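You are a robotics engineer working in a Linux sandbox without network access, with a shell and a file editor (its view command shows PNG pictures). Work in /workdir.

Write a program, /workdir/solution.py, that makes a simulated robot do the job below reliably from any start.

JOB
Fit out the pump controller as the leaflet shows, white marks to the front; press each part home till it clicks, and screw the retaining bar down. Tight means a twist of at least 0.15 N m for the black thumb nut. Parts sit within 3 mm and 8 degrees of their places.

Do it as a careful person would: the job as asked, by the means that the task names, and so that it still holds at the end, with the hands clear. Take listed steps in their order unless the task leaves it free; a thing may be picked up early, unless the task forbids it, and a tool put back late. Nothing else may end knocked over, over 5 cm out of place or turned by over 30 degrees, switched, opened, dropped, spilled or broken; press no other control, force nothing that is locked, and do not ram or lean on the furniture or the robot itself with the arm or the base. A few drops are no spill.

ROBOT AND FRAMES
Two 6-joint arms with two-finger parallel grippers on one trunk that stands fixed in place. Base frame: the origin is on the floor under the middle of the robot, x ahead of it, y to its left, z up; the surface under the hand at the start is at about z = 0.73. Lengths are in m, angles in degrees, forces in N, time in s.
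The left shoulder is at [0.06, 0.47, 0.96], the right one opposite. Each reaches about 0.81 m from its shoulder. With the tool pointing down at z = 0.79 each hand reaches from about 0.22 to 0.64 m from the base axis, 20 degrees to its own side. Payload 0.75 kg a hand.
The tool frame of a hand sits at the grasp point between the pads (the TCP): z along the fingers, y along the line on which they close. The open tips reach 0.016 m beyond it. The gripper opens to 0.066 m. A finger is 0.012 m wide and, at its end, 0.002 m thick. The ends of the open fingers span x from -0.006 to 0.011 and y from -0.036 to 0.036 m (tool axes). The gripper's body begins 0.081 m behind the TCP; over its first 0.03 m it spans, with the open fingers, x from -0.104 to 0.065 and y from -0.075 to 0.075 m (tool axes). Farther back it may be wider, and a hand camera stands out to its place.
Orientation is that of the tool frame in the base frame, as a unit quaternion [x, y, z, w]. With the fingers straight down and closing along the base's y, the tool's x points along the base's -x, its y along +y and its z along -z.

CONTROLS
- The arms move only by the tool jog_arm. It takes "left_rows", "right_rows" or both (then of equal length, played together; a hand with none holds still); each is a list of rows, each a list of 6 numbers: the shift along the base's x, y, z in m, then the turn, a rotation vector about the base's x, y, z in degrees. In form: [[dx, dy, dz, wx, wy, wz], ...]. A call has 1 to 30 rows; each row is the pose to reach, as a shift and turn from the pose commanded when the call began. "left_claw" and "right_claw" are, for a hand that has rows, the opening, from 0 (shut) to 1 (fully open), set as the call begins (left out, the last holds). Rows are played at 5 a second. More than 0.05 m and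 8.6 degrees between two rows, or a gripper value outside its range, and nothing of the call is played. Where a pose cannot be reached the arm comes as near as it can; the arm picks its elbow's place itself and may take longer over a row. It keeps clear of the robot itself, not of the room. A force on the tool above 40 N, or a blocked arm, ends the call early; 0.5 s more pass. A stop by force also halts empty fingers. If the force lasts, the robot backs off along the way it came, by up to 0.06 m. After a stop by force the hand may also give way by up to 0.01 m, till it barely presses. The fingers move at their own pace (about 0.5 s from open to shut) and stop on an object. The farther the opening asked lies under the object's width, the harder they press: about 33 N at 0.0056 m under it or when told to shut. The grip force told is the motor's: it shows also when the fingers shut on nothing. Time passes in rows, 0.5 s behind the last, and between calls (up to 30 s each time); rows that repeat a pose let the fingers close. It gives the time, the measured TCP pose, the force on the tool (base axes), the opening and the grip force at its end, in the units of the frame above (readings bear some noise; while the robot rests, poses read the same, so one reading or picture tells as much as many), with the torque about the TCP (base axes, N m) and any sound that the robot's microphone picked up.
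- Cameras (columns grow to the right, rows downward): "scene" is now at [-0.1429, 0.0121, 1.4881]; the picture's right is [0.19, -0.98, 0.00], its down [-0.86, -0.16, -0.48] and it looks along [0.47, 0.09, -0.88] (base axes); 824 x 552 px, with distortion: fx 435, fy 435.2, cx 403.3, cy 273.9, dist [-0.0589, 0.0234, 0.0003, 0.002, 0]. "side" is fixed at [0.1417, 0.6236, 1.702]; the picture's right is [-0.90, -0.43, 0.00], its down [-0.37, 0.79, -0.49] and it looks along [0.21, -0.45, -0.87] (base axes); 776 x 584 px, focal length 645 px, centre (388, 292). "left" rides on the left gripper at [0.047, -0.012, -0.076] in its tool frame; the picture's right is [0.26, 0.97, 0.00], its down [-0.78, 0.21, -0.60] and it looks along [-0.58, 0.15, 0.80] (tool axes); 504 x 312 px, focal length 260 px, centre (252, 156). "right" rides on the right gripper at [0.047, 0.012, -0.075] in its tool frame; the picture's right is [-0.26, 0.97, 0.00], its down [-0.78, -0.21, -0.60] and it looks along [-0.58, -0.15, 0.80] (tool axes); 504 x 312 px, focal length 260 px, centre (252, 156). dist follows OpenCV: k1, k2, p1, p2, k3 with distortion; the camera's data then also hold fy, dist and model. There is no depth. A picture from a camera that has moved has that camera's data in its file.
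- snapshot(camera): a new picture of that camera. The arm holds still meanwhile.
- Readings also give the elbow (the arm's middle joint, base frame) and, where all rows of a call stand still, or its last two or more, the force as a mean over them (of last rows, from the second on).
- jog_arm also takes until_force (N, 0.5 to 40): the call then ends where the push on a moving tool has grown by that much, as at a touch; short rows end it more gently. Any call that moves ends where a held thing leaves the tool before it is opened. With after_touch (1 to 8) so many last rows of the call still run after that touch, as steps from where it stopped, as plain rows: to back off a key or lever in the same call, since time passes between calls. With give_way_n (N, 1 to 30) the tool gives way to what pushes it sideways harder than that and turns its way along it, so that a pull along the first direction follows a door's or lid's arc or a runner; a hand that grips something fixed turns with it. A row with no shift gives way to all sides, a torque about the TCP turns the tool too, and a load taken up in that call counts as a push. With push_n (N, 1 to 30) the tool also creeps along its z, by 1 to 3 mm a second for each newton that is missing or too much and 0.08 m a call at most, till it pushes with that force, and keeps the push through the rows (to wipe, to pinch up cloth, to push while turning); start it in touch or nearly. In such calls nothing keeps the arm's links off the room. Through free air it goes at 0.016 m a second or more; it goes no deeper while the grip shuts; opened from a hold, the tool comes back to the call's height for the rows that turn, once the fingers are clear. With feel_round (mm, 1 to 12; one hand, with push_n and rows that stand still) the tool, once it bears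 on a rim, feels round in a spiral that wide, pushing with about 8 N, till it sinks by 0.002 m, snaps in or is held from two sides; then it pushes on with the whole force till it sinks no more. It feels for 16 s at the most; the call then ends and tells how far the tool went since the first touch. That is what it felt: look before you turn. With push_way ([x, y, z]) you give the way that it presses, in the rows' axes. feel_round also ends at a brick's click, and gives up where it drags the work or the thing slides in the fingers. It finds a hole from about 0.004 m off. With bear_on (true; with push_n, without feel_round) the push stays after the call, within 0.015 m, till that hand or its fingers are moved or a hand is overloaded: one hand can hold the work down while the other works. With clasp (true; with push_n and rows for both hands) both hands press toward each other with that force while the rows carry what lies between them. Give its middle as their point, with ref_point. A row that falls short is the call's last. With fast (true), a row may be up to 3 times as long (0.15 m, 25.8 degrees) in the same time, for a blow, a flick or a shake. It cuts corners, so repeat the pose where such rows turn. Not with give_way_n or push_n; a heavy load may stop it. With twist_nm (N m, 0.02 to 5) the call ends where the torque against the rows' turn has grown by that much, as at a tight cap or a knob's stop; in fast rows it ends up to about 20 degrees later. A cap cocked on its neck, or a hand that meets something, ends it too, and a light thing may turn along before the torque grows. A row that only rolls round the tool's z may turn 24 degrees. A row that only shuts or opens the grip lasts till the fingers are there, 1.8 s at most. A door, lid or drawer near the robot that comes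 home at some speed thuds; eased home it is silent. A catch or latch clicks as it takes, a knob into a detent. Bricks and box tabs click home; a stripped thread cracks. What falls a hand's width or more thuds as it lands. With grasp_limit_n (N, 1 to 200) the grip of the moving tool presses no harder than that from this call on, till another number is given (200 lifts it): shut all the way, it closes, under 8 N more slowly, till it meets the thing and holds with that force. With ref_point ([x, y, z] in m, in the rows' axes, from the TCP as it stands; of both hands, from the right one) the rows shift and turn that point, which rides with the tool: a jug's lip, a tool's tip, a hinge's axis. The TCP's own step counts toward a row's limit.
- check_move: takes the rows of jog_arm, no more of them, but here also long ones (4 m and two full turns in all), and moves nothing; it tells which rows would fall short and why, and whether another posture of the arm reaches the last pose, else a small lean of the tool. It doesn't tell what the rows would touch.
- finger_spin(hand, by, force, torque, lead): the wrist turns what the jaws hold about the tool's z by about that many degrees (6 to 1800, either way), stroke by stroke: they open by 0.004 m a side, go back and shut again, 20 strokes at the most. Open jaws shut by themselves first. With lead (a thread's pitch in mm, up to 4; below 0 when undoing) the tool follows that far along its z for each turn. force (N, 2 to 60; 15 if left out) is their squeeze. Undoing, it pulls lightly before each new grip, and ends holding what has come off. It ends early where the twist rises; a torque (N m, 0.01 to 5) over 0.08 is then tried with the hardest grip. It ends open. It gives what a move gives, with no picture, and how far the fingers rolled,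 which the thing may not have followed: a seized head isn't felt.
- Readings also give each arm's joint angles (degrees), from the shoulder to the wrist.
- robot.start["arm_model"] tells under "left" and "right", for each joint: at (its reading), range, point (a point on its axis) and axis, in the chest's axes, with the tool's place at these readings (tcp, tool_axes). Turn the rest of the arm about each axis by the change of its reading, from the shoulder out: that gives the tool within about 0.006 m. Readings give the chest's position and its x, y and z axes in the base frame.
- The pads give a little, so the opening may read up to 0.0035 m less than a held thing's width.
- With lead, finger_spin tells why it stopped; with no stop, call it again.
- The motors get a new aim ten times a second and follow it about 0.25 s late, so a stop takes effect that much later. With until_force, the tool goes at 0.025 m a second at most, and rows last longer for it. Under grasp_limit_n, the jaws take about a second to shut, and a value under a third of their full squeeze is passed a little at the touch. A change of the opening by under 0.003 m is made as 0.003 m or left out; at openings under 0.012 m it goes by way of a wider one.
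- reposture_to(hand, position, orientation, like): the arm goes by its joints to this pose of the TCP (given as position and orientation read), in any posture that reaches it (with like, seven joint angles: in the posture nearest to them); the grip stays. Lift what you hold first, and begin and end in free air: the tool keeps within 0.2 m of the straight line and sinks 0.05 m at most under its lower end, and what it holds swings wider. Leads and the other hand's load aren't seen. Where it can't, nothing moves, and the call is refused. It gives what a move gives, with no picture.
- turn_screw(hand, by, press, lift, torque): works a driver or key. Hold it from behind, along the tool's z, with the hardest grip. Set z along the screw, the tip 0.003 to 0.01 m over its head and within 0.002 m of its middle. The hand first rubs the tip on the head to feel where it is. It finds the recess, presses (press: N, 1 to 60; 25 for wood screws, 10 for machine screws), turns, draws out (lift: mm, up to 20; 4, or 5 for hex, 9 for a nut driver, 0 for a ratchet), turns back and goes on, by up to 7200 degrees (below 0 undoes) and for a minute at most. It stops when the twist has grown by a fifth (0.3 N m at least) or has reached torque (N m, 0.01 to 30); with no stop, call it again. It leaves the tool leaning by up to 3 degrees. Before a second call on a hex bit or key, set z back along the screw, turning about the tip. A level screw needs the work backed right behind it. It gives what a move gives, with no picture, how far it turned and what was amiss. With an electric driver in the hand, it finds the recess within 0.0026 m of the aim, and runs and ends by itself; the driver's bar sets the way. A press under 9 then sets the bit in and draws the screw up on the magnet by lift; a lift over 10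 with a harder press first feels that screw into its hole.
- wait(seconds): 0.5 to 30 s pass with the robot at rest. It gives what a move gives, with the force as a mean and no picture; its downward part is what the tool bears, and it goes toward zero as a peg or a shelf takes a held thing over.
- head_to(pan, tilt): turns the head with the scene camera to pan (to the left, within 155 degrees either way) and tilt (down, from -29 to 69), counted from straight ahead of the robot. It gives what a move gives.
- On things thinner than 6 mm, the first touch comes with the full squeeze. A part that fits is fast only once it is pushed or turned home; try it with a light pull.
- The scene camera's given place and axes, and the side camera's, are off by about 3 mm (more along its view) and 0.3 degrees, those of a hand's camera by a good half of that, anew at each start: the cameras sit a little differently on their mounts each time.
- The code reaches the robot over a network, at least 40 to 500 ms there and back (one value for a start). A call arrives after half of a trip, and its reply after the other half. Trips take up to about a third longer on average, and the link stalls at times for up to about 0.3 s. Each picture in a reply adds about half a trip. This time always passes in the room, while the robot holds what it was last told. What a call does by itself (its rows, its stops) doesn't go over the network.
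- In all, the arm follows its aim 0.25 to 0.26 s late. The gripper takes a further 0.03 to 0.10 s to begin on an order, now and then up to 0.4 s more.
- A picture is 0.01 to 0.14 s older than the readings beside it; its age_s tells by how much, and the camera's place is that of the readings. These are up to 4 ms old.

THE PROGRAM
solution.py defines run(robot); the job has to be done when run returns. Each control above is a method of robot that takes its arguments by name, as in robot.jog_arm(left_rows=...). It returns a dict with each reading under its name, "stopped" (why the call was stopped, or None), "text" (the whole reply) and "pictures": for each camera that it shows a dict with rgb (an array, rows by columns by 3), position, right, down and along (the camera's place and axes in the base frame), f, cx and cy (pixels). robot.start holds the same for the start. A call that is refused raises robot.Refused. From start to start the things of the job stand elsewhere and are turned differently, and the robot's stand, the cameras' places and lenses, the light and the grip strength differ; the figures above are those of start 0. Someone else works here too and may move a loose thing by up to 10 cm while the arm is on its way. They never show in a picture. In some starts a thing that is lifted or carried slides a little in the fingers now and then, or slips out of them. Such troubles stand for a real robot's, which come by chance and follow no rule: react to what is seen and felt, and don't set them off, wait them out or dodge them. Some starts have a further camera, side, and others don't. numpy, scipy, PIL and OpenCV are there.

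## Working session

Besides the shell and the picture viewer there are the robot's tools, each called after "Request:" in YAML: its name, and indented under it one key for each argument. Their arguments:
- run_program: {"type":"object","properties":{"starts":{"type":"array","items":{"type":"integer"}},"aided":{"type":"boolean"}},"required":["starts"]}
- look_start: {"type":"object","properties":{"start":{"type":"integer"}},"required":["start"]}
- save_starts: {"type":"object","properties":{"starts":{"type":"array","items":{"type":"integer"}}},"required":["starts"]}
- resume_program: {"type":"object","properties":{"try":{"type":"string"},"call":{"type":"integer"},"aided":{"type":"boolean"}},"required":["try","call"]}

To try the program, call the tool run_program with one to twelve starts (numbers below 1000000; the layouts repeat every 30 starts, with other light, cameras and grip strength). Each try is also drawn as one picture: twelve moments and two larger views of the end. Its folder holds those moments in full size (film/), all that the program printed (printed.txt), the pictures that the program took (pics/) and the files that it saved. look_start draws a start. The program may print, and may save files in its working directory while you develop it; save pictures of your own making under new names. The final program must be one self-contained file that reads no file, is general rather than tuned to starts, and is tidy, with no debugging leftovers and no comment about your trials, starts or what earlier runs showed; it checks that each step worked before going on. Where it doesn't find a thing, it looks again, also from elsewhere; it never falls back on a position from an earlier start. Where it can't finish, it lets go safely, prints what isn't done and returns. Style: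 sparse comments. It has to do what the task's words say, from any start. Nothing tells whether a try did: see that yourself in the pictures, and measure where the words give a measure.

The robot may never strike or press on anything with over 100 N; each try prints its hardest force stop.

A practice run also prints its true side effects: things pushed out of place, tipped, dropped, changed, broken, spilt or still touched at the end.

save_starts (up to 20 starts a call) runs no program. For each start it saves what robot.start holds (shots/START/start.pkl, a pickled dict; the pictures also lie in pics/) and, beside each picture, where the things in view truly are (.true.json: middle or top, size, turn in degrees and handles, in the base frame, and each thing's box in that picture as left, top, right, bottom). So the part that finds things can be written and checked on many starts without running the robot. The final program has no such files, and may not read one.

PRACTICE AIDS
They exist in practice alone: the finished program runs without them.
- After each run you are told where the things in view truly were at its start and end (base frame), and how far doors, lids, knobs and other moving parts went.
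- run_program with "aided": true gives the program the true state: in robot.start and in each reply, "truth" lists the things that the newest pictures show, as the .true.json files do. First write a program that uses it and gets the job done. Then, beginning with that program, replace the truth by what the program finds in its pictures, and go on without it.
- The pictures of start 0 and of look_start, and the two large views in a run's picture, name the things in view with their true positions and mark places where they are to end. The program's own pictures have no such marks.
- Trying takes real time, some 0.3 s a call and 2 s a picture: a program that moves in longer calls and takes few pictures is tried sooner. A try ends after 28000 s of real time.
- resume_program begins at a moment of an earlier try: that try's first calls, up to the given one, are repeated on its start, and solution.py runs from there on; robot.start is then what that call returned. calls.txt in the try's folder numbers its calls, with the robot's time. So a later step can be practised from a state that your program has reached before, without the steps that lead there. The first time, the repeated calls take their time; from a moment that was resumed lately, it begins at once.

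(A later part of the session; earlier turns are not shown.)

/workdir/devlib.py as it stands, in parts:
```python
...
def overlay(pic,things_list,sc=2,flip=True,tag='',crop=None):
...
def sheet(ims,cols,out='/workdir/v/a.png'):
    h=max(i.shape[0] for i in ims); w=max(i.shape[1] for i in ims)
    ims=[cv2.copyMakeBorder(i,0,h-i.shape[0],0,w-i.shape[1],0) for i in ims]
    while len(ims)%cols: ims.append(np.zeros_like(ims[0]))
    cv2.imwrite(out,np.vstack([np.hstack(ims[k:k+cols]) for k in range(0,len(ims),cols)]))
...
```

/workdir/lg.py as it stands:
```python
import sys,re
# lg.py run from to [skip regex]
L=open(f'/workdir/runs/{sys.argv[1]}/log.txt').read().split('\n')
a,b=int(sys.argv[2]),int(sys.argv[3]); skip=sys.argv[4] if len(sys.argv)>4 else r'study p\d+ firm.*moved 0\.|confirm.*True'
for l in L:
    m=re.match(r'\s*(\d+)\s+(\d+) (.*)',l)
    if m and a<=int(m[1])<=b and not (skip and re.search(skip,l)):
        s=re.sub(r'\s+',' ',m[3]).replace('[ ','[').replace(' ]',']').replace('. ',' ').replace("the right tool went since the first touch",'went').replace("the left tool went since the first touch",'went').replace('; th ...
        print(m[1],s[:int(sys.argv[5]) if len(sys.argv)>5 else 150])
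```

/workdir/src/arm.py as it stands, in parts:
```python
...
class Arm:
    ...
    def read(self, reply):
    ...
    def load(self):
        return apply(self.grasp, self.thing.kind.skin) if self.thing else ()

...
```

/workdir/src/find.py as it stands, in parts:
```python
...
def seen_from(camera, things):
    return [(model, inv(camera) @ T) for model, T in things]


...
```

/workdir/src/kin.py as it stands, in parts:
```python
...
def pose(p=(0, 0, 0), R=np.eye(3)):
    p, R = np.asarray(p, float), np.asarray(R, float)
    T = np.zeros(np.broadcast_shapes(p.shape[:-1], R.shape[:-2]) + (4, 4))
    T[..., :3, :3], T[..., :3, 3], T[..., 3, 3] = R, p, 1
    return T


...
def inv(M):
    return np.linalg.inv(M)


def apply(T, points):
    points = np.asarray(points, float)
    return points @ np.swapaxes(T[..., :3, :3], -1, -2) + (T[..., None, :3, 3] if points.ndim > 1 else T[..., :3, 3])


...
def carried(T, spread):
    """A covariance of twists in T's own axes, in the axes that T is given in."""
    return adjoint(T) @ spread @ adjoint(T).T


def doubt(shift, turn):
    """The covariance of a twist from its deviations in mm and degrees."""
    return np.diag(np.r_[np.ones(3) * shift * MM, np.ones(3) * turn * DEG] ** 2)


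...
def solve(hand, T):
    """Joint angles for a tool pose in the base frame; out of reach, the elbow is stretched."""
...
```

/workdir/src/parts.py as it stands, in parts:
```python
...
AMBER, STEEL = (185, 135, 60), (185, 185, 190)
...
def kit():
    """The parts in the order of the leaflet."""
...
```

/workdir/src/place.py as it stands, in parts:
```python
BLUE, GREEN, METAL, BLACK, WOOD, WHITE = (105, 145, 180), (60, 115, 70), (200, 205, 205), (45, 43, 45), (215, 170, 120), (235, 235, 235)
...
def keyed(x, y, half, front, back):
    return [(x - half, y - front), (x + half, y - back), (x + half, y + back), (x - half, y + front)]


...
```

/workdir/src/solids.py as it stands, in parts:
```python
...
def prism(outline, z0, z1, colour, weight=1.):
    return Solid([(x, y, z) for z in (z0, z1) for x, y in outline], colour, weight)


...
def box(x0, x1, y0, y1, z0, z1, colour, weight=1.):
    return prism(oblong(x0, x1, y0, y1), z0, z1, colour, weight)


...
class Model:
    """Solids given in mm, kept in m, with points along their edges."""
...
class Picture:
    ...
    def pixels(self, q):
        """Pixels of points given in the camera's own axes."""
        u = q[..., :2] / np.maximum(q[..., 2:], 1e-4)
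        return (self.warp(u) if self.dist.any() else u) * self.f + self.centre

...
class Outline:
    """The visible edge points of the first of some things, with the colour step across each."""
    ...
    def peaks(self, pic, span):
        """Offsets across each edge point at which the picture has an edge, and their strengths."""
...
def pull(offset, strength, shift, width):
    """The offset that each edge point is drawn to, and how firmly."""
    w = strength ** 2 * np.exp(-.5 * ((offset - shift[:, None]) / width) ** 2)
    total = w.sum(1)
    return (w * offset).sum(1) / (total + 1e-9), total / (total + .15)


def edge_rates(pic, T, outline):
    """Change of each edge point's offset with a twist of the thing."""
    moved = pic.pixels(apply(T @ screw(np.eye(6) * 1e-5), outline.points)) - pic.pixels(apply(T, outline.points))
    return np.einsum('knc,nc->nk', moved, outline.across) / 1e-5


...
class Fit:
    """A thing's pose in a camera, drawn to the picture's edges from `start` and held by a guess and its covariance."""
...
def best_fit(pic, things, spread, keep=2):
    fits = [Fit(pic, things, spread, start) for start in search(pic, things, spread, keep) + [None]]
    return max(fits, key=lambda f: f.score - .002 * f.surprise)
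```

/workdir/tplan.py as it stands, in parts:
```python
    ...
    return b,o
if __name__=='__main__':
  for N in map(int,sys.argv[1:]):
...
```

View /workdir/v/a.png

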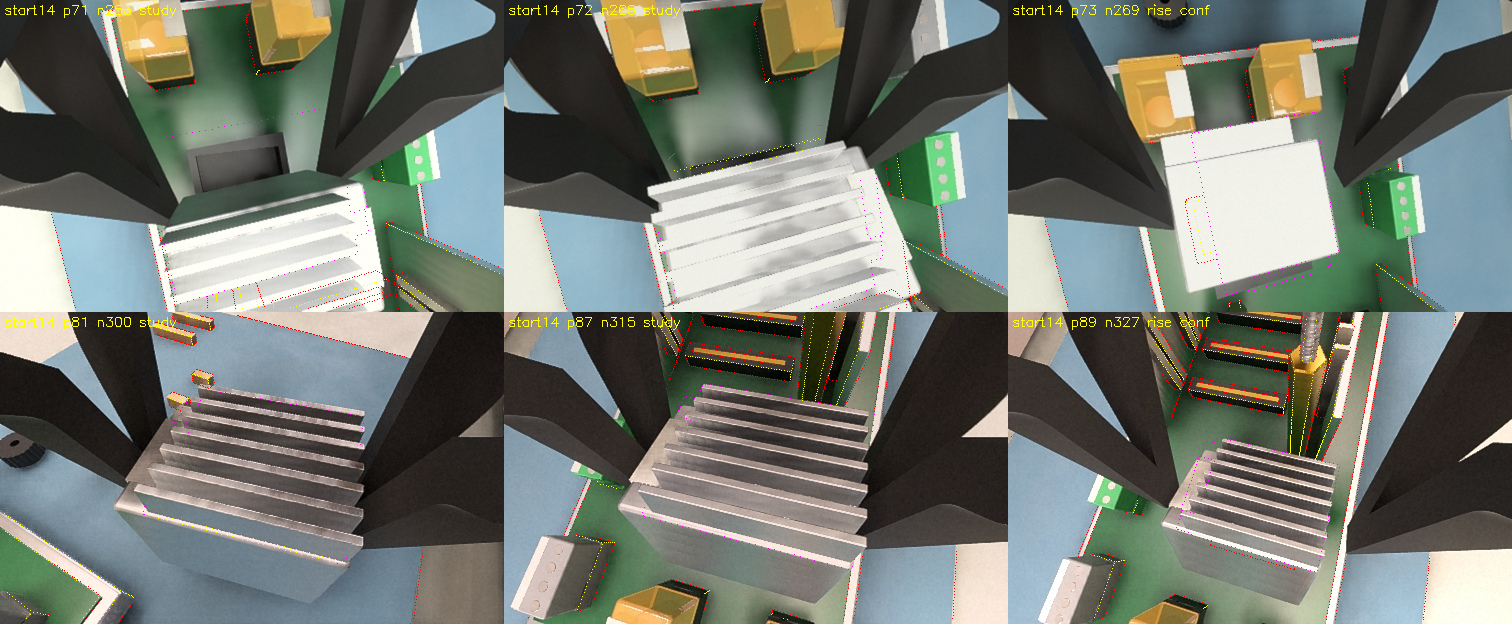

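```bash
cd /workdir && python lg.py 031_start3 319 408 'look|plan|point' 120 | head -30; echo ...; python lg.py 031_start3 408 860 'frame|lined|study|bear|confirm.*True|picked True|feel|pushed|released|over|look.*False|plan supply' 150 | head -70; python pv.py 3 1 0 031_start3 85 90-93 97
```

```text
319  rise p83 front relay 1.97 0.69 [-0 0.2 2 -0 -0.5 -0.3]
322  confirm p84 supply module True 0.47 0.81 0.88 [94.1 -379.5 32.8] up [0.03 0.04 1.]
328  study p85 LOOSE 0.12 0.46 0.34 moved 7.92 [4.3 -0.5 -3.2 -2.8 -0.9 -4.9] gap 40.1 
328 picked True 40.10 33.00
331  study p86 LOOSE 0.25 2.22 0.32 moved 7.18 [-3.2 0.1 -2.7 -0.5 5.7 1.] gap 40.1 
333  study p87 firm 0.30 0.06 0.29 moved 0.20 gap 40.0 
338  confirm p88 supply module True 0.48 0.75 0.85 [-162 -395.5 31.2] up [-0 0 1.]
341  confirm p89 supply module True 0.45 0.86 0.84 [-161.6 -393.8 31.1] up [-0.01 0 1.]
348  study p90 LOOSE 0.46 11.16 0.58 moved 14.04 [6.9 -0.2 10 -1.1 -7.3 0.2] gap 39.4 
348 picked True 39.40 33.50
350  study p91 LOOSE 0.35 0.03 0.48 moved 8.62 [5.7 -0.3 -1 -0.3 -10.2 0.7] gap 39.4 
352  study p92 LOOSE 0.38 2.42 0.50 moved 4.75 [-2.4 0 0.8 -0 4.9 -0.] gap 39.4 
354  study p93 firm 0.47 9.80 0.45 moved 2.21 gap 39.4 
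361  study p94 LOOSE 0.20 0.99 0.47 moved 3.85 [1.3 -0.2 3.1 -0.4 -0.3 -0.1] gap 39.4 
363  study p95 firm 0.48 2.06 0.48 moved 1.29 gap 39.5 
367 stopped stopped in row 8 (right hand): the force on the tool passed its limit at 40 N (the readings are from after the s
370  study p96 LOOSE 0.31 2.95 0.46 moved 5.89 [3.7 -0.5 -0.2 -0.7 -6.6 -0.2] gap 39.4 
372  study p97 LOOSE 0.42 5.13 0.46 moved 3.51 [1.5 -0.2 -0.3 -0.2 -2.5 -0.6] gap 39.4 
374  study p98 firm 0.40 1.18 0.41 moved 0.81 gap 39.4 
381  study p99 LOOSE 0.20 2.94 0.31 moved 12.65 [5.3 0.7 -5.8 1.1 -10 0.4] gap 39.4 
383  study p100 LOOSE 0.16 0.58 0.27 moved 9.81 [-8.5 -0.5 3.4 -0.7 1.8 -0.3] gap 39.4 
385  study p101 LOOSE 0.19 0.30 0.28 moved 13.14 [-4 0.3 -10.3 -1.2 4.6 -2.8] gap 39.4 
387  study p102 firm 0.32 0.06 0.33 moved 0.15 gap 39.4 
394  confirm p103 supply module True 0.45 0.67 0.78 [-159.9 -403.1 32.6] up [0 0 1.]
396  confirm p104 supply module True 0.46 0.87 0.84 [-162.7 -403.6 31.5] up [-0.03 0 1.]
401  study p105 LOOSE 0.41 14.20 0.59 moved 13.18 [7.4 -0.1 8.7 -1 -7.7 -0.1] gap 39.4 
401 picked True 39.40 32.60
403  study p106 LOOSE 0.26 1.34 0.49 moved 10.94 [6.5 0.1 3.8 -0.2 -9.3 0.6] gap 39.4 
405  study p107 LOOSE 0.24 0.05 0.50 moved 11.28 [6.8 -0.3 4.6 -0.6 -8.4 0.1] gap 39.4 
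407  study p108 LOOSE 0.32 0.72 0.51 moved 5.14 [1.9 -0.1 -0.9 -0.1 -6.5 0.2] gap 39.4 
...
430 BACK OFF File "solution.py", line 1795, in g| r=f(self,*a,**k); after(self,r,*a,**k); return r| File "solution.py", line 1447, in fetch| raise Trouble
455 picked False 51.00 0.00
504  IN 1 [-0.1 0.6 -0.3 -0.1 -0.3 -0.4]
508  rise p134 supply module -0.53 0.46 [0.1 -0 -0.5 -0.5 0.2 0.]
508 ## point done supply module
516 plan red card 0 2.54 L w14 c0.0 25>25(seat)
525 plan red card 0 1.75 L w14 c0.0 -1>25(seat)
547  IN 1 [0.4 -0 -0.4 0.1 -0.3 0.1]
551  rise p147 red card 0.36 0.62 [0 0 0.4 0.1 -0 -0.]
551 ## point done red card
553 plan yellow card 0 5.78 L w14 c0.0 30>30(seat)
560 plan yellow card 0 5.31 L w14 c0.0 -1>26(seat)
569  IN False [1.6 -1.8 49.1 -0.1 -1.2 -0.6]
571 plan yellow card 0 6.77 L w14 c0.0 -1>25(seat)
577  IN False [1.7 0.8 48.1 0.2 -0.9 -0.2]
579 plan yellow card 1200 10.76 L w14 c0.0 -1>24(25,265 up) L w14 c0.0 30>30(seat)
581 plan yellow card 0 4.21 L w14 c0.0 -1>29(seat)
594  IN 1 [0.9 0.3 -0.3 0.4 -0.8 0.]
598  rise p165 yellow card 0.36 0.58 [-0 -0 0.4 0.2 -0.3 -0.2]
598 ## point done yellow card
600  confirm p166 blue card False 0.33 0.46 0.55 [26.4 312.5 58.] up [0 0.04 1.]
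620  confirm p173 blue card False 0.19 0.13 0.16 [1.8 74.6 42.6] up [-0.02 0.99 0.13]
631  confirm p177 blue card False 0.34 0.10 0.35 [5.8 -116.2 45.4] up [-0.18 -0.98 -0.03]
652  confirm p184 blue card False 0.12 0.16 0.05 [31.8 347 20.3] up [0.07 0.99 0.12]
686 BACK OFF self.find(thing)| ~~~~~~~~~^^^^^^^| File "solution.py", line 1265, in find| raise Trouble('it was not found')|<run_path>.Trouble: it was not 
713  confirm p205 blue card False 0.37 0.09 0.35 [4.6 -115.6 39.2] up [0.05 1 0.]
734  confirm p212 blue card False 0.11 0.14 0.04 [30.6 347.1 20.4] up [0.02 1 0.07]
768 BACK OFF self.find(thing)| ~~~~~~~~~^^^^^^^| File "solution.py", line 1265, in find| raise Trouble('it was not found')|<run_path>.Trouble: it was not 
788  confirm p230 blue card False 0.13 0.13 0.11 [14.5 73.9 45.7] up [0.13 0.99 0.09]
799  confirm p234 blue card False 0.36 0.09 0.36 [9.5 -115.9 43.9] up [0.08 1 -0.02]
820  confirm p241 blue card False 0.14 0.15 0.08 [31.4 347 20.2] up [0.05 0.99 0.11]
853 FAILED Traceback (most recent call last):
854 BACK OFF NoneType: None|
```

View /workdir/v/a.png

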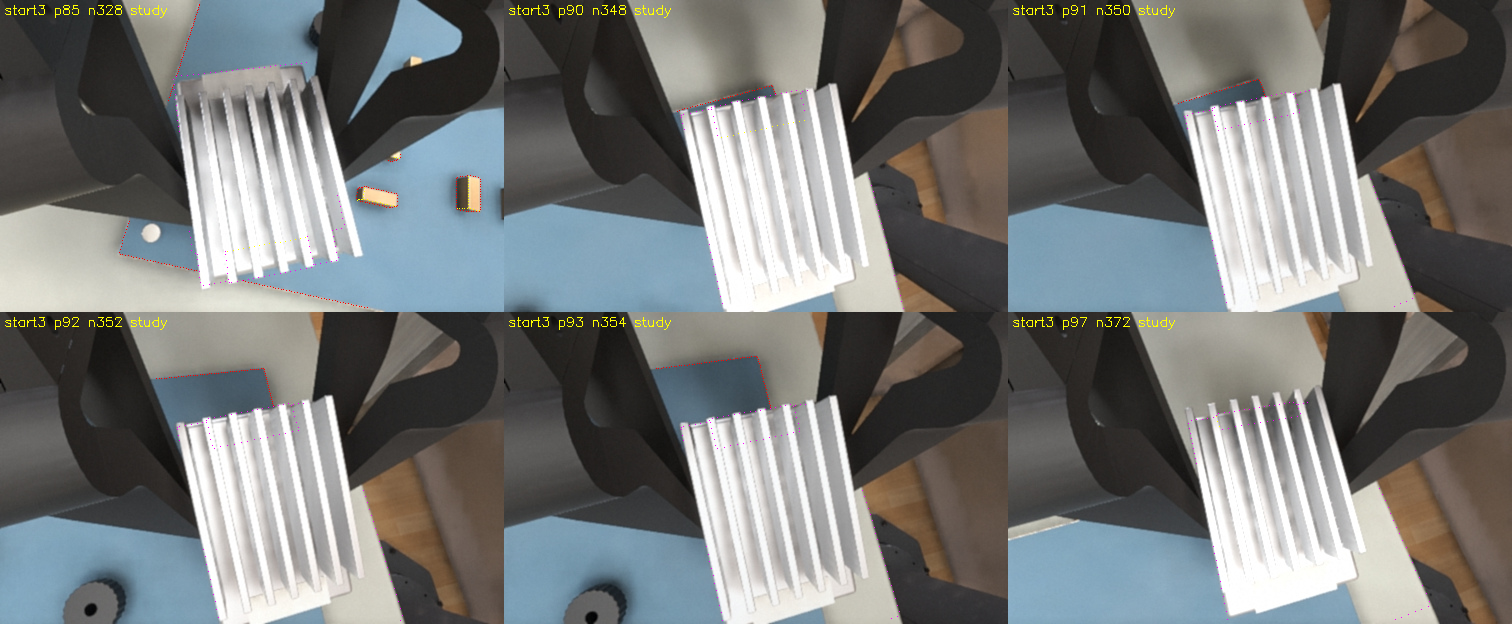

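```bash
cd /workdir && sed -n '1,/^class Fit/p' src/solids.py; ls *.py
```

```text
class Solid:
    """The convex hull of some corners (mm); weight tells how much its edges count in a fit."""

    def __init__(self, corners, colour, weight=1.):
        self.corners, self.colour, self.weight = np.asarray(corners, float), np.array(colour, float), weight
        hull = ConvexHull(self.corners)
        faces = hull.equations * [1, 1, 1, -1]
        kind = (faces[:, :3] @ faces[:, :3].T > .9999).argmax(1)
        self.planes = faces[np.unique(kind)]
        self.edges = [np.delete(s, k) for i, s in enumerate(hull.simplices) for k, j in enumerate(hull.neighbors[i])
                      if j > i and kind[i] != kind[j]]


def prism(outline, z0, z1, colour, weight=1.):
    return Solid([(x, y, z) for z in (z0, z1) for x, y in outline], colour, weight)


def oblong(x0, x1, y0, y1):
    return [(x0, y0), (x1, y0), (x1, y1), (x0, y1)]


def box(x0, x1, y0, y1, z0, z1, colour, weight=1.):
    return prism(oblong(x0, x1, y0, y1), z0, z1, colour, weight)


def disc(x, y, r, n):
    a = np.arange(n) * 2 * np.pi / n
    return np.c_[x + r * np.cos(a), y + r * np.sin(a)]


def ring(outer, inner, z0, z1, colour, weight=1.):
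    return [prism([outer[i - 1], outer[i], inner[i], inner[i - 1]], z0, z1, colour, weight) for i in range(len(outer))]


class Model:
    """Solids given in mm, kept in m, with points along their edges."""

    def __init__(self, solids, spacing=1.5):
        self.solids = solids
        most = max(len(s.planes) for s in solids)
        self.planes = np.array([np.vstack([s.planes] + [s.planes[:1]] * (most - len(s.planes))) for s in solids]) * [1, 1, 1, .001]
        self.low = np.array([s.corners.min(0) for s in solids]) / 1000
        self.high = np.array([s.corners.max(0) for s in solids]) / 1000
        self.colours = np.array([s.colour for s in solids])
        self.corners = np.vstack([s.corners for s in solids]) / 1000
        first = np.cumsum([0] + [len(s.corners) for s in solids])
        rows = []
        for k, s in enumerate(solids):
            for a, b in s.edges if s.weight else ():
                n = int(np.linalg.norm(s.corners[a] - s.corners[b]) / spacing)
                rows += [(a + first[k], b + first[k], (i + .5) / n, s.weight, k) for i in range(n)]
        rows = np.array(rows).reshape(-1, 5)
        self.ends, self.along, self.weights, self.owner = rows[:, :2].astype(int), rows[:, 2], rows[:, 3], rows[:, 4].astype(int)
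        a, b = self.corners[self.ends[:, 0]], self.corners[self.ends[:, 1]]
        self.points, self.tangents = a + (b - a) * self.along[:, None], unit(b - a)

    def cast(self, origin, rays):
        """Distance, solid and face normal of the first thing each ray meets."""
        depth, which, normal = np.full(len(rays), np.inf), np.full(len(rays), -1), np.zeros((len(rays), 3))
        step = 1 / np.where(np.abs(rays) < 1e-9, 1e-9, rays).astype('f4')
        near, far = np.float32(0), np.float32(np.inf)
        for k in range(3):
            a = np.outer(step[:, k], (self.low[:, k] - origin[k]).astype('f4'))
            b = np.outer(step[:, k], (self.high[:, k] - origin[k]).astype('f4'))
            near, far = np.maximum(near, np.minimum(a, b)), np.minimum(far, np.maximum(a, b))
        i, j = np.nonzero(near <= far)
        rate = np.einsum('nfk,nk->nf', self.planes[j, :, :3], rays[i])
        rate[np.abs(rate) < 1e-12] = 1e-12
        t = (self.planes[..., 3] - self.planes[..., :3] @ origin)[j] / rate
        enter = np.where(rate < 0, t, -np.inf)
        face, t0 = enter.argmax(1), enter.max(1)
        hit = np.flatnonzero((t0 < np.where(rate > 0, t, np.inf).min(1)) & (t0 > 0))
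        hit = hit[np.argsort(-t0[hit])]
        depth[i[hit]], which[i[hit]], normal[i[hit]] = t0[hit], j[hit], self.planes[j[hit], face[hit], :3]
        return depth, which, normal

    def distance(self, points, within):
        """A lower bound of each point's distance to the model, below zero inside it."""
        p = points.reshape(-1, 3)
        d = np.full(len(p), within)
        x, y, z = np.ascontiguousarray(p.T)
        for k in np.flatnonzero(np.all((self.low < p.max(0) + within) & (self.high > p.min(0) - within), 1)):
            low, high = self.low[k] - within, self.high[k] + within
            i = np.flatnonzero((z < high[2]) & (y > low[1]) & (y < high[1]) & (x > low[0]) & (x < high[0]))
            d[i] = np.minimum(d[i], (self.planes[k, :, :3] @ p[i].T - self.planes[k, :, 3:]).max(0))
        return d.reshape(points.shape[:-1])

    def skin(self, spacing):
        """Points about this far apart (mm) on the model's surface."""
        points = [self.corners]
        for s in self.solids:
            for a, b, c in s.corners[ConvexHull(s.corners).simplices]:
                n = int(max(norm(a - b), norm(b - c), norm(c - a)) / spacing * 2) + 1
                u, v = grid(np.arange(n + 1), np.arange(n + 1))
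                points.append((a + np.outer(u, b - a) / n + np.outer(v, c - a) / n)[u + v <= n] * MM)
        points = np.vstack(points)
        points = points[self.distance(points, MM) > -.1 * MM]
        outermost = points[np.argsort(-norm(points - points.mean(0)))]
        return outermost[np.unique(np.floor(outermost / (spacing * MM)), axis=0, return_index=True)[1]]


class Picture:
    def __init__(self, data):
        self.rgb = np.asarray(data['rgb'])[..., :3]
        self.told = pose(data['position'], Rotation.from_matrix(np.array([data['right'], data['down'], data['along']]).T).as_matrix())
        self.f = np.array([data['f'], data.get('fy', data['f'])])
        self.centre = np.array([data['cx'], data['cy']]) - .5
        self.dist = np.asarray(data.get('dist', np.zeros(5)), float)
        self.size = np.array(self.rgb.shape[1::-1])
        self.tone = cv2.GaussianBlur(np.sqrt(self.rgb.astype('f4') + 6) * 16, (0, 0), .6)
        self.hidden = np.zeros(self.rgb.shape[:2], bool)
        self.blurs = {}

    def blurred(self, width):
        if width not in self.blurs:
            self.blurs[width] = cv2.GaussianBlur(self.tone, (0, 0), width)
        return self.blurs[width]

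    def cover(self, model, T, margin):
        """The pixels that a model takes up, widened by a margin."""
        mask = np.zeros(self.rgb.shape[:2], 'u1')
        for s in model.solids:
            px = np.clip(self.pixels(apply(T, s.corners * MM)), -2e4, 2e4)
            cv2.fillConvexPoly(mask, cv2.convexHull(np.rint(px * 16).astype('i4')), 1, shift=4)
        return cv2.dilate(mask, cv2.getStructuringElement(cv2.MORPH_ELLIPSE, (2 * margin + 1,) * 2)) > 0

    def warp(self, u):
        k1, k2, p1, p2, k3 = self.dist
        x, y = u[..., 0], u[..., 1]
        r = np.minimum(x * x + y * y, 2.5)
        g = 1 + r * (k1 + r * (k2 + r * k3))
        return np.stack([x * g + 2 * p1 * x * y + p2 * (r + 2 * x * x), y * g + p1 * (r + 2 * y * y) + 2 * p2 * x * y], -1)

    def pixels(self, q):
        """Pixels of points given in the camera's own axes."""
        u = q[..., :2] / np.maximum(q[..., 2:], 1e-4)
        return (self.warp(u) if self.dist.any() else u) * self.f + self.centre

    def rays(self, px):
        goal = u = (np.asarray(px, float) - self.centre) / self.f
        for _ in range(8 * int(self.dist.any())):
            u = u + goal - self.warp(u)
        return unit(np.concatenate([u, np.ones_like(u[..., :1])], -1))

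    def shows(self, px, margin=2):
        inside = np.all((px > margin) & (px < self.size - 1 - margin), -1)
        at = np.clip(np.rint(px), 0, self.size - 1).astype(int)
        return inside & ~self.hidden[at[..., 1], at[..., 0]]

    def sample(self, px, image=None):
        image = self.tone if image is None else image
        flat = np.asarray(px, 'f4').reshape(-1, 2)
        rows = np.vstack([flat, np.zeros((-len(flat) % 256 or 256, 2), 'f4')]).reshape(-1, 256, 2)
        got = cv2.remap(image, rows, None, cv2.INTER_LINEAR, borderMode=cv2.BORDER_REPLICATE)
        return got.reshape(-1, *image.shape[2:])[:len(flat)].reshape(np.shape(px)[:-1] + image.shape[2:])


def trace(things, rays):
    """Casts camera rays at (model, pose in the camera) pairs: depth, colour, normal, thing."""
    depth, colour = np.full(len(rays), np.inf), np.full((len(rays), 3), np.nan)
    normal, thing = np.zeros((len(rays), 3)), np.full(len(rays), -1)
    for k, (model, T) in enumerate(things):
        d, which, n = model.cast(inv(T)[:3, 3], rays @ T[:3, :3])
        m = d < depth
        depth[m], colour[m], normal[m], thing[m] = d[m], model.colours[which[m]], n[m] @ T[:3, :3].T, k
    return depth, colour, normal, thing


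class Outline:
    """The visible edge points of the first of some things, with the colour step across each."""

    def __init__(self, pic, things, most=900):
        model, T = things[0]
        q = apply(T, model.points)
        px = pic.pixels(q)
        way = pic.pixels(q + model.tangents @ T[:3, :3].T * .001) - px
        length = norm(way)
        i = np.flatnonzero((q[:, 2] > .02) & pic.shows(px, 3) & (length > 1e-3))
        share = np.cumsum(length[i] * np.sqrt(model.weights[i]))
        if len(i) > 3 * most:
            i = i[np.unique(np.searchsorted(share, np.linspace(0, share[-1], 3 * most)))]
        across = way[i, ::-1] * [1, -1] / length[i, None]
        d, c, n, _ = (v.reshape(2, len(i), *v.shape[1:]) for v in trace(things, pic.rays(np.vstack([px[i] - .25 * across, px[i] + .25 * across]))))
        far = norm(q[i])
        slack = .0006 + far * .004
        seen = (d.min(0) > far - slack) & (d.min(0) < far + 2 * slack)
        step = np.sqrt(c[1] + 6) * 16 - np.sqrt(c[0] + 6) * 16
        same = norm(step) < 1
        seen &= ~(same & (np.sum(n[0] * n[1], 1) > .8))
        self.index, self.px, self.across = i[seen], px[i][seen], across[seen]
        self.step, self.crease = np.nan_to_num(step[seen]), same[seen]
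        self.points = model.points[self.index]
        self.weights = model.weights[self.index] * np.where(self.crease, .4, 1.)

    def response(self, slope):
        """How well colour slopes (points, ..., 3) suit the expected steps; hue counts more than brightness."""
        trust = np.clip((norm(self.step) - 25) / 50, 0, .9).reshape((-1,) + (1,) * (slope.ndim - 2))
        signed = np.einsum('n...c,nc->n...', slope, unit(self.step - .7 * self.step.mean(1, keepdims=True) + 1e-6))
        return trust * np.maximum(signed, 0) + (1 - trust) * norm(slope)

    def peaks(self, pic, span):
        """Offsets across each edge point at which the picture has an edge, and their strengths."""
        s = np.arange(-span - 1.5, span + 1.6, .5)
        at = self.px[:, None] + s[:, None] * self.across[:, None]
        v = pic.sample(at)
        r = self.response(v[:, 3:] - v[:, :-3]) * pic.shows(at[:, 3:], 0) * pic.shows(at[:, :-3], 0)
        a, b, c = r[:, :-2], r[:, 1:-1], r[:, 2:]
        top = (b > a) & (b >= c) & (b > 5)
        offset = (s[3:] + s[:-3])[1:-1] / 2 + .25 * (a - c) / np.minimum(a - 2 * b + c, -1e-6) * top
        return offset, top * b ** 2 / (b ** 2 + 18 ** 2)


def pull(offset, strength, shift, width):
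    """The offset that each edge point is drawn to, and how firmly."""
    w = strength ** 2 * np.exp(-.5 * ((offset - shift[:, None]) / width) ** 2)
    total = w.sum(1)
    return (w * offset).sum(1) / (total + 1e-9), total / (total + .15)


def edge_rates(pic, T, outline):
    """Change of each edge point's offset with a twist of the thing."""
    moved = pic.pixels(apply(T @ screw(np.eye(6) * 1e-5), outline.points)) - pic.pixels(apply(T, outline.points))
    return np.einsum('knc,nc->nk', moved, outline.across) / 1e-5


def search(pic, things, spread, keep=1):
    """Poses of the first thing, within a covariance, at which its edges roughly suit the picture."""
    T = things[0][1]
    edges = Outline(pic, things, most=110)
    if len(edges.px) < 12:
        return [T]
    root = np.linalg.cholesky(spread)
    J = edge_rates(pic, T, edges) @ root
    sizes, ways = np.linalg.eigh(J.T @ J / len(J))
    sizes = np.sqrt(np.maximum(sizes, 1e-6))
    best, reach = np.zeros((1, 6)), np.full(6, 1.2)
    for blur in (4, 2.4, 1.4)[int(np.sum(sizes.max() < np.array([8, 3]))):]:
        count = int(np.clip(np.prod(1 + 2 * reach * sizes / blur) * 4, 200, 14000 if len(best) == 1 else 3000))
        u = np.repeat(best, count // len(best), 0)
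        u = np.vstack([best, u + rng.normal(size=u.shape) * reach * np.clip(sizes / blur * 2, .3, 1)])
        score = []
        for some in np.array_split(u, len(u) // 1000 + 1):
            px = pic.pixels(apply(T @ screw(some @ (root @ ways).T), edges.points)).transpose(1, 0, 2)
            step = edges.across[:, None] * blur
            r = edges.response(pic.sample(px + step, pic.blurred(blur)) - pic.sample(px - step, pic.blurred(blur)))
            score.append(edges.weights @ np.where(pic.shows(px), r / (r + 25), .15) / edges.weights.sum())
        score, chosen = np.concatenate(score) - .002 * norm(u) ** 2, []
        for _ in range(keep if blur < 2 else 3 * keep):
            chosen.append(u[score.argmax()])
            score[norm((u - chosen[-1]) * sizes) < 1.5 * blur] -= 1
        best, reach = np.array(chosen), np.minimum(reach, blur / sizes * .7)
    return list(T @ screw(best @ (root @ ways).T))


class Fit:
ba.py
ba2.py
blob.py
build.py
calls.py
crop.py
crops.py
devlib.py
ed.py
explore_lib.py
lg.py
mont.py
ortho.py
pv.py
solution.py
t.py
t1.py
t2.py
t3.py
t4.py
tabulate.py
tplan.py
tstroke.py
views.py
```

```bash
cd /workdir && cat calls.py | head -20; python lg.py 031_start9 55 74 'zzz' | grep -E 'frame|look|study'; python - <<'E'
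from pv import *
R=load('031_start9')
for n in range(60,71):
    name,k,a=R['calls'][n]
    print(n+1,name,{x:(v if 'rows' not in x else np.round(v[-1],4).tolist()) for x,v in k.items() if x not in('like','orientation')},a['right_position'],a['right_force'],a['right_finger_gap'])
E
python pv.py 3 1 0 031_start9 20-22
```

```text
import pickle,sys,numpy as np
R=pickle.load(open(f'runs/{sys.argv[1]}/dev.pkl','rb'))
for n in range(int(sys.argv[2]),int(sys.argv[3])+1):
    name,k,a=R['calls'][n-1-R['n0']]
    h=k.get('hand') or k.get('camera') or ('left' if 'left_rows' in k else 'right')
    kk={x:(len(v),np.round(v[-1],3).tolist()) if x.endswith('rows') else v for x,v in k.items() if x not in('like','orientation')}
    rest=[l for l in a.get('text','').split('\n') if not l.startswith(('time','left_','right_','chest','head','left j','right j','stops so'))]
    print(n,name,kk,a.get(h+'_position'),a.get(h+'_force'),a.get(h+'_finger_gap'),a.get('refused',''),rest)
57  study p19 firm 0.80 0.04 0.80 moved 0.12 gap 29.8 [0.5 0.3 10.3 -0 -0.1 -0.2]
59  study p20 firm 0.80 0.01 0.80 moved 0.06 gap 29.8 [-0 -0.4 11 -0.2 0.1 -0.2]
67  frame 0.63 1386 0.48 [-0.1 -0.3 -0.] 0.41
67  study p21 firm 0.80 0.02 0.80 moved 0.06 gap 29.8 [-0.6 0.4 1.4 1.1 0.5 1.1]
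71  look p22 False 0.09 1659 7.40
73  look p23 False 0.32 1698 11.14
61 jog_arm {'right_rows': [-0.0046, -0.0052, -0.0046, -1.4015, 0.4469, 0.9858]} [0.3487, -0.0731, 0.8094] [3.4, 4.3, 8.9] 0.0298
62 jog_arm {'right_rows': [0.0, 0.0, 0.0, 0.0, 0.0, 0.0], 'push_n': 12, 'push_way': [0, 0, -1], 'feel_round': 2} [0.3484, -0.0726, 0.8087] [10.2, 11.8, 13.6] 0.0298
63 jog_arm {'right_rows': [0.0068, 0.0054, 0.0006, 0.9557, -1.3424, -1.6799]} [0.3487, -0.0726, 0.8068] [-9.1, -5.6, 12.3] 0.0298
64 jog_arm {'right_rows': [-0.0132, -0.0028, -0.0106, -2.5459, 1.4166, 1.1749]} [0.3486, -0.0726, 0.8066] [8.3, 8.9, 19.4] 0.0298
65 jog_arm {'right_rows': [0.0062, 0.0017, -0.0033, 0.8277, -1.0548, -1.0073]} [0.3485, -0.0723, 0.8026] [0.7, 0.8, 23.3] 0.0298
66 jog_arm {'right_rows': [0.0001, 0.0135, 0.0288, 3.9362, 0.8865, -1.387]} [0.3487, -0.0726, 0.803] [4.3, 1.2, 0.0] 0.0298Traceback (most recent call last):
  File "<stdin>", line 5, in <module>
KeyError: 'right_position'
```

View /workdir/v/a.png

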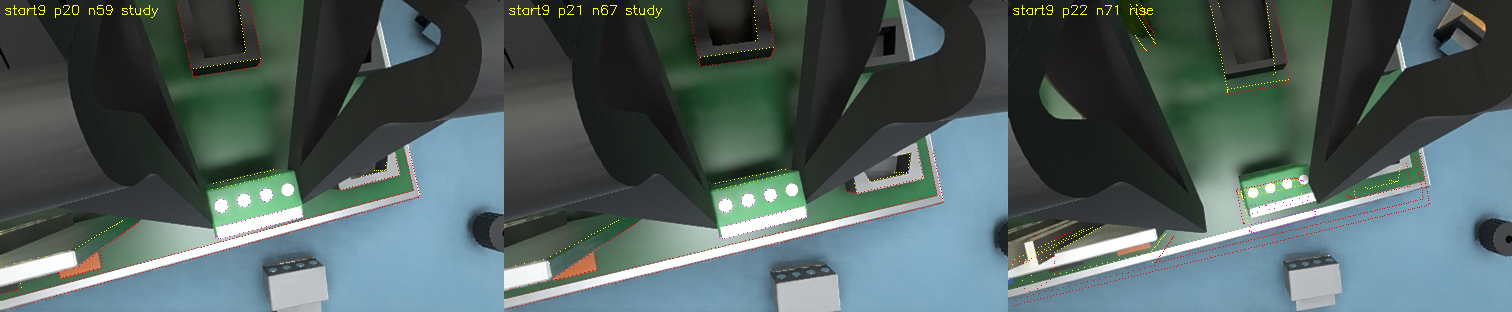

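```bash
cd /workdir && python calls.py 031_start9 66 71 | cut -c1-250;  python calls.py 031_start10 113 115 | cut -c1-330; grep -o "right_joint angles.*" -m1 /dev/null; python - <<'E'
from pv import *
R=load('031_start10')
for n in (113,114,115):
    name,k,a=R['calls'][n-1]; print(a['left_position'],a['left_orientation'],a['left_joint angles'],a['left_elbow'],a['left_force'])
E
```

```text
66 jog_arm {'right_rows': (9, [0.0, 0.014, 0.029, 3.936, 0.887, -1.387])} [0.3487, -0.0726, 0.803] [4.3, 1.2, 0.0] 0.0298  []
67 snapshot {'camera': 'right'} None None None  ['taken']
68 jog_arm {'right_rows': (1, [0.0, 0.0, 0.0, 0.0, 0.0, 0.0]), 'right_claw': 0.6363636363636362} [0.3469, -0.0694, 0.8049] [-4.1, -3.9, -0.1] 0.042  []
69 jog_arm {'right_rows': (5, [0.022, -0.003, 0.022, 1.34, 0.727, 0.349])} [0.3574, -0.0663, 0.826] [-21.4, -17.1, 2.9] 0.042  []
70 reposture_to {'hand': 'right', 'position': [0.36064487610015966, -0.06249355957492049, 0.8392752203089955]} [0.3624, -0.068, 0.8273] [-2.1, -1.7, -0.9] 0.042  []
71 snapshot {'camera': 'right'} None None None  ['taken']
113 jog_arm {'right_rows': (20, [-0.143, -0.484, 0.26, 3.01, 11.008, -3.545])} [0.2525, -0.5625, 1.0848] [4.7, -1.9, 1.7] 0.0418  []
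114 jog_arm {'left_rows': (11, [0.035, -0.049, -0.304, -0.724, 47.336, -1.687]), 'left_claw': 0.7575757575757576} [0.3176, 0.4011, 0.8441] [-0.6, 0.9, 2.1] 0.0498  ['stopped in row 11 (left hand): the force on the tool passed its limit at 53 N (the readings are from after the stop); the commanded pose is now the measured one']
115 jog_arm {'left_rows': (5, [0.006, -0.001, 0.039, 0.081, -2.101, 0.411])} [0.3196, 0.4012, 0.877] [0.9, 0.4, -4.9] 0.0498  []
[0.2705, 0.4481, 1.087] [0.018, 0.999, 0.038, -0.005] [9.9, -26.9, 0.0, 110.8, -4.2, 97.3, 7.4] [-0.0211, 0.4841, 1.2539] [0.9, 0.6, 0.3]
[0.3176, 0.4011, 0.8441] [0.021, 0.934, 0.023, -0.357] [11.7, 26.1, 0.0, 108.5, 4.4, 87.2, 7.1] [0.2412, 0.4332, 1.203] [-0.6, 0.9, 2.1]
[0.3196, 0.4012, 0.877] [0.027, 0.936, 0.026, -0.351] [11.9, 21.8, 0.0, 107.4, 4.0, 92.0, 7.2] [0.2228, 0.436, 1.217] [0.9, 0.4, -4.9]
```

```bash
cd /workdir && cat > refine.py <<'E'
from pv import *
def refine(make,p0,samples,prior,rounds=5,spans=(3,2.5,2,2,2,2,2,2)):
    """samples: [pic, pose in camera, others(seen), spread]"""
    names=list(p0); v=np.array([p0[n] for n in names],float); v0=v.copy()
    for r in range(rounds):
        M=make(**dict(zip(names,v))); Ms=[make(**dict(zip(names,v+.05*e))) for e in np.eye(len(v))]
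        H=np.eye(len(v))/prior**2; g=-H@(v-v0); sc=[]
        for s in samples:
            pic,T,others,spread=s
            f=Fit(pic,[(M,T)]+others,spread,spans=(3,2)); s[1]=T=f.pose; sc.append(f.score)
            e=Outline(pic,[(M,T)]+others); off,st=e.peaks(pic,spans[r]); J=edge_rates(pic,T,e)
            en,al=M.ends[e.index],M.along[e.index,None]; base=pic.pixels(apply(T,e.points))
            K=np.stack([((pic.pixels(apply(T,m.corners[en[:,0]]*(1-al)+m.corners[en[:,1]]*al))-base)*e.across).sum(1)/.05 for m in Ms],1)
            dr,firm=pull(off,st,np.zeros(len(J)),1. if r<2 else .7); w=firm*e.weights*100/len(J)
            A=J.T@(J*w[:,None])+inv(spread); B=J.T@(K*w[:,None])
            H+=K.T@(K*w[:,None])-B.T@np.linalg.solve(A,B); g+=K.T@(w*dr)-B.T@np.linalg.solve(A,J.T@(w*dr))
        v=v+1.5*np.linalg.solve(H,g); print(np.mean(sc).round(3),dict(zip(names,v.round(2).tolist())))
    print(np.round(sc,2)); return make(**dict(zip(names,v)))
def supply(fx0=-18.8,fx1=28,fz=54.9,bz=44.6,fy=18.4,t=1.,mx0=-29.2,mx1=-21,my=12,mz0=29.9,mz1=45.4,hx=28.85,hy=19.75):
    S=[box(-hx,hx,-hy,hy,0,bz,STEEL),prism(keyed(0,0,20,9,12),-8.2,0,BLACK),box(mx0,mx1,-my,my,mz0,mz1,WHITE,weight=.5)]
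    for y in np.linspace(-fy,fy,6): S+=[box(fx0,fx1,y-t,y+t,bz,fz-.1,(140,140,145),weight=.15),box(fx0,fx1,y-t,y+t,fz-.1,fz,(210,210,212),weight=.5)]
    return Model(S)
if __name__=='__main__':
    K=kit(); M=supply(); samples=[]; ims=[]
    for run,idx in ('031_start0',[6,62,64,66]),('031_start14',[71,73,75,77,79,80,81,87,89]),('031_start3',[84,85,88,90,97,134]):
        R=load(run)
        for k in idx:
            d=R['pics'][k]; p=getpic(d); T=[T for i,T in d['show'] if i==4][-1]
            if run=='031_start0': T=[T for i,T in R['pics'][6]['show'] if i==4][-1]
            if k==73: T=[T for i,T in R['pics'][75]['show'] if i==4][-1]
            others=seen_from(p.place,[(p.fixed,pose())]); sp=carried(pose(Z*.03),doubt(5,5))
            f=best_fit(p,[(M,inv(p.place)@T)]+others,sp,keep=5); samples.append([p,f.pose,others,sp]); print(k,round(f.score,2),end='; ')
    pickle.dump([s[1] for s in samples],open('/tmp/sup.pkl','wb'))
    sheet([overlay(p,[[(M,T)]+o],sc=1.3,crop=(np.clip(p.pixels(apply(T,Z*.035)),0,p.size),330)) for p,T,o,_ in samples],7)
E
python refine.py
```

```text
6 0.72; 62 0.65; 64 0.76; 66 0.52; 71 0.28; 73 0.62; 75 0.55; 77 0.61; 79 0.64; 80 0.69; 81 0.61; 87 0.54; 89 0.63; 84 0.32; 85 0.52; 88 0.69; 90 0.47; 97 0.38; 134 0.58; 
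```

View /workdir/v/a.png

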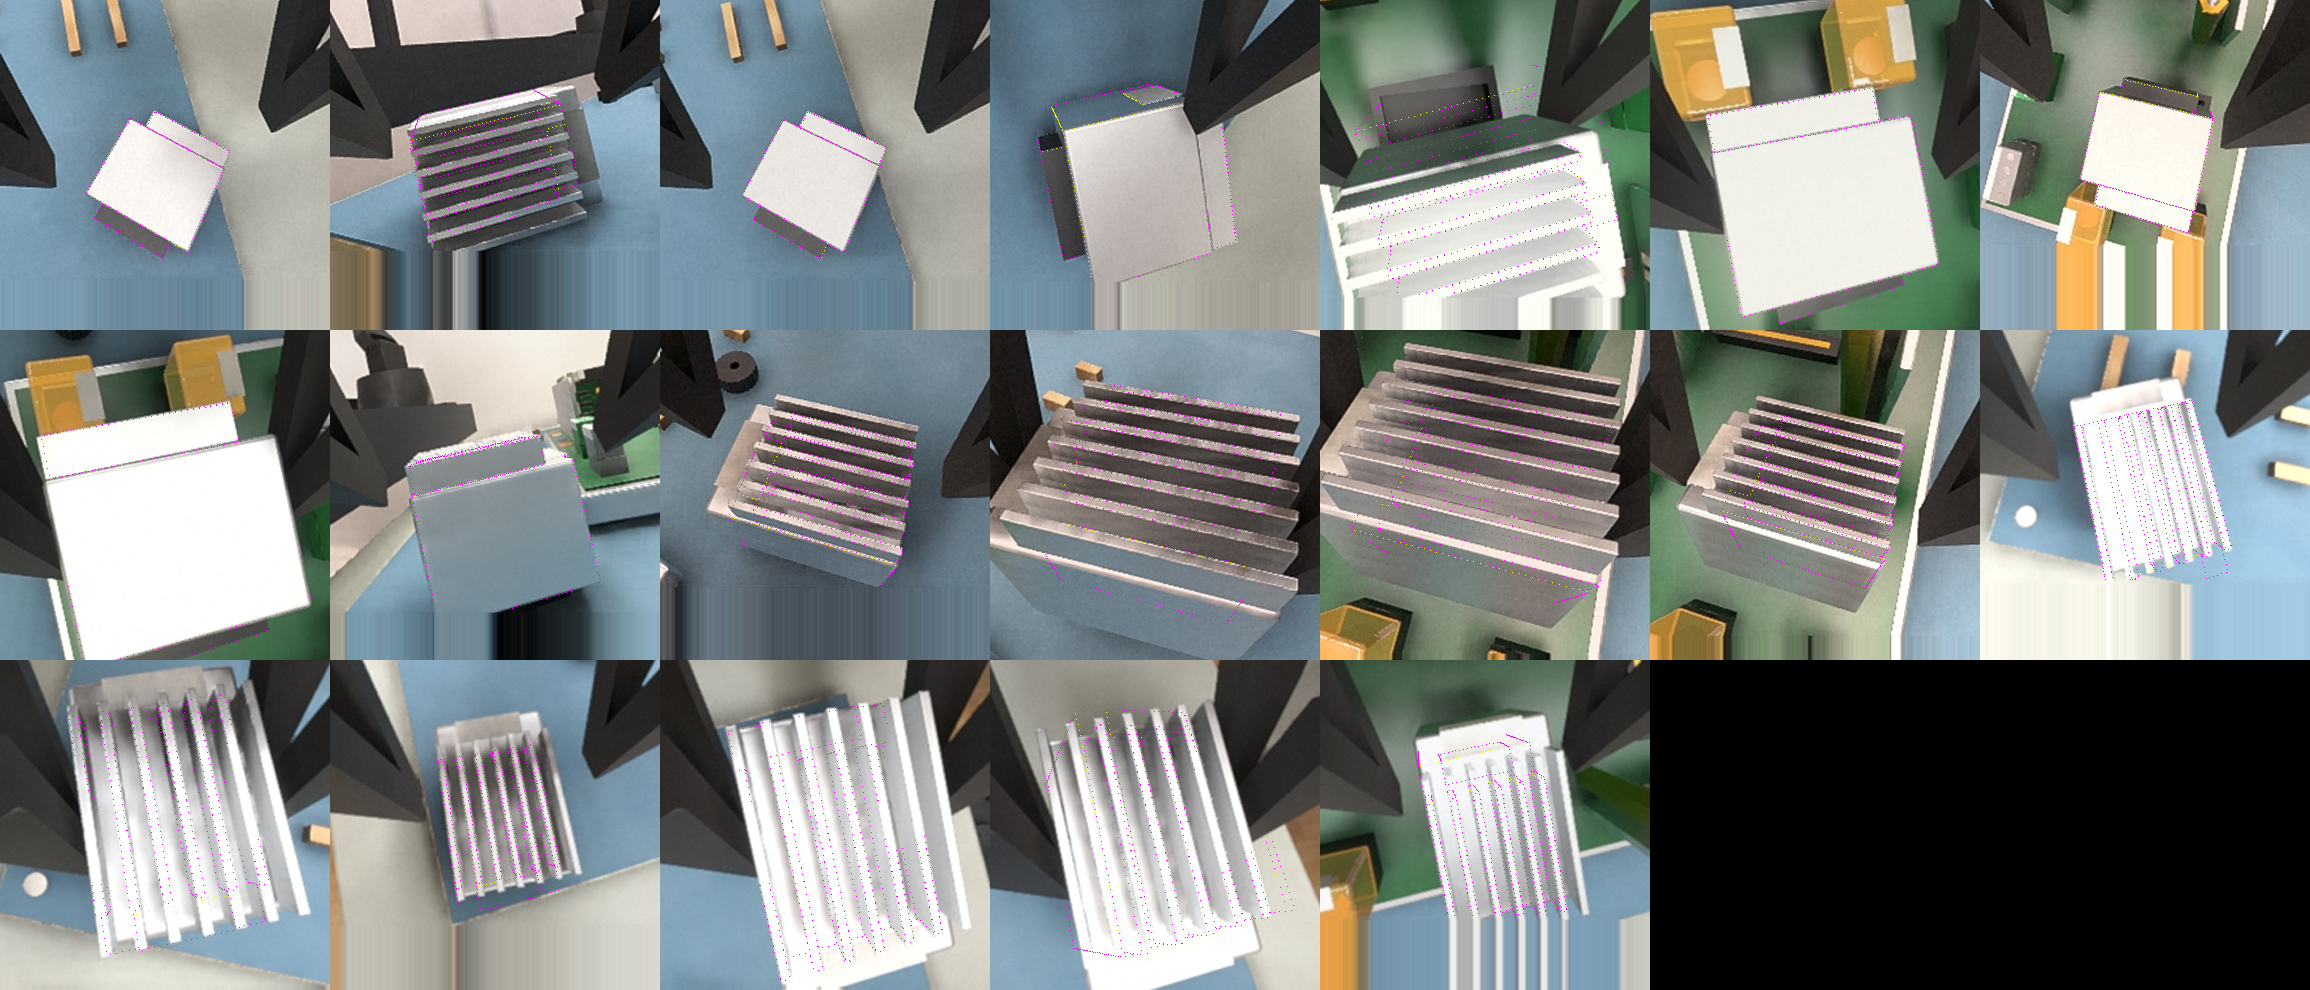

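```bash
cd /workdir && sed -i 's/np.linspace(-fy,fy,6)/np.linspace(-fy,fy,7)/; s/t=1\.,/t=.9,/' refine.py && python - <<'E'
s=open('/workdir/refine.py').read()
s=s.replace("    pickle.dump([s[1]","    print(); good=[s for s in samples if Fit(s[0],[(M,s[1])]+s[2],s[3]).score>.5]\n    M=refine(supply,dict(fx0=-18.8,fx1=28,fz=54.9,bz=44.6,fy=18.4,t=.9,mx0=-29.2,mx1=-21,my=12,mz0=29.9,mz1=45.4,hx=28.85,hy=19.75),good,.7)\n    pickle.dump([s[1]")
open('/workdir/refine.py','w').write(s)
E
python refine.py
```

```text
6 0.71; 62 0.68; 64 0.76; 66 0.52; 71 0.39; 73 0.61; 75 0.6; 77 0.61; 79 0.65; 80 0.75; 81 0.6; 87 0.61; 89 0.59; 84 0.36; 85 0.59; 88 0.71; 90 0.53; 97 0.5; 134 0.62; 
0.625 {'fx0': -19.07, 'fx1': 27.99, 'fz': 54.79, 'bz': 44.39, 'fy': 18.34, 't': 1.03, 'mx0': -29.68, 'mx1': -21.09, 'my': 12.16, 'mz0': 29.85, 'mz1': 45.11, 'hx': 28.55, 'hy': 19.34}
0.63 {'fx0': -19.02, 'fx1': 28.18, 'fz': 54.75, 'bz': 44.3, 'fy': 18.33, 't': 0.98, 'mx0': -29.59, 'mx1': -20.91, 'my': 12.21, 'mz0': 29.89, 'mz1': 45.07, 'hx': 28.59, 'hy': 19.24}
0.627 {'fx0': -19.08, 'fx1': 28.22, 'fz': 54.93, 'bz': 44.37, 'fy': 18.25, 't': 0.99, 'mx0': -29.61, 'mx1': -20.89, 'my': 12.21, 'mz0': 29.84, 'mz1': 45.17, 'hx': 28.6, 'hy': 19.21}
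0.625 {'fx0': -19.11, 'fx1': 28.22, 'fz': 54.87, 'bz': 44.36, 'fy': 18.26, 't': 0.99, 'mx0': -29.62, 'mx1': -20.89, 'my': 12.2, 'mz0': 29.86, 'mz1': 45.17, 'hx': 28.64, 'hy': 19.11}
0.637 {'fx0': -19.1, 'fx1': 28.23, 'fz': 54.83, 'bz': 44.38, 'fy': 18.23, 't': 0.99, 'mx0': -29.58, 'mx1': -20.86, 'my': 12.2, 'mz0': 29.86, 'mz1': 45.18, 'hx': 28.6, 'hy': 19.12}
[0.73 0.71 0.77 0.55 0.65 0.55 0.66 0.61 0.76 0.63 0.63 0.57 0.61 0.72 0.51 0.54 0.61]
```

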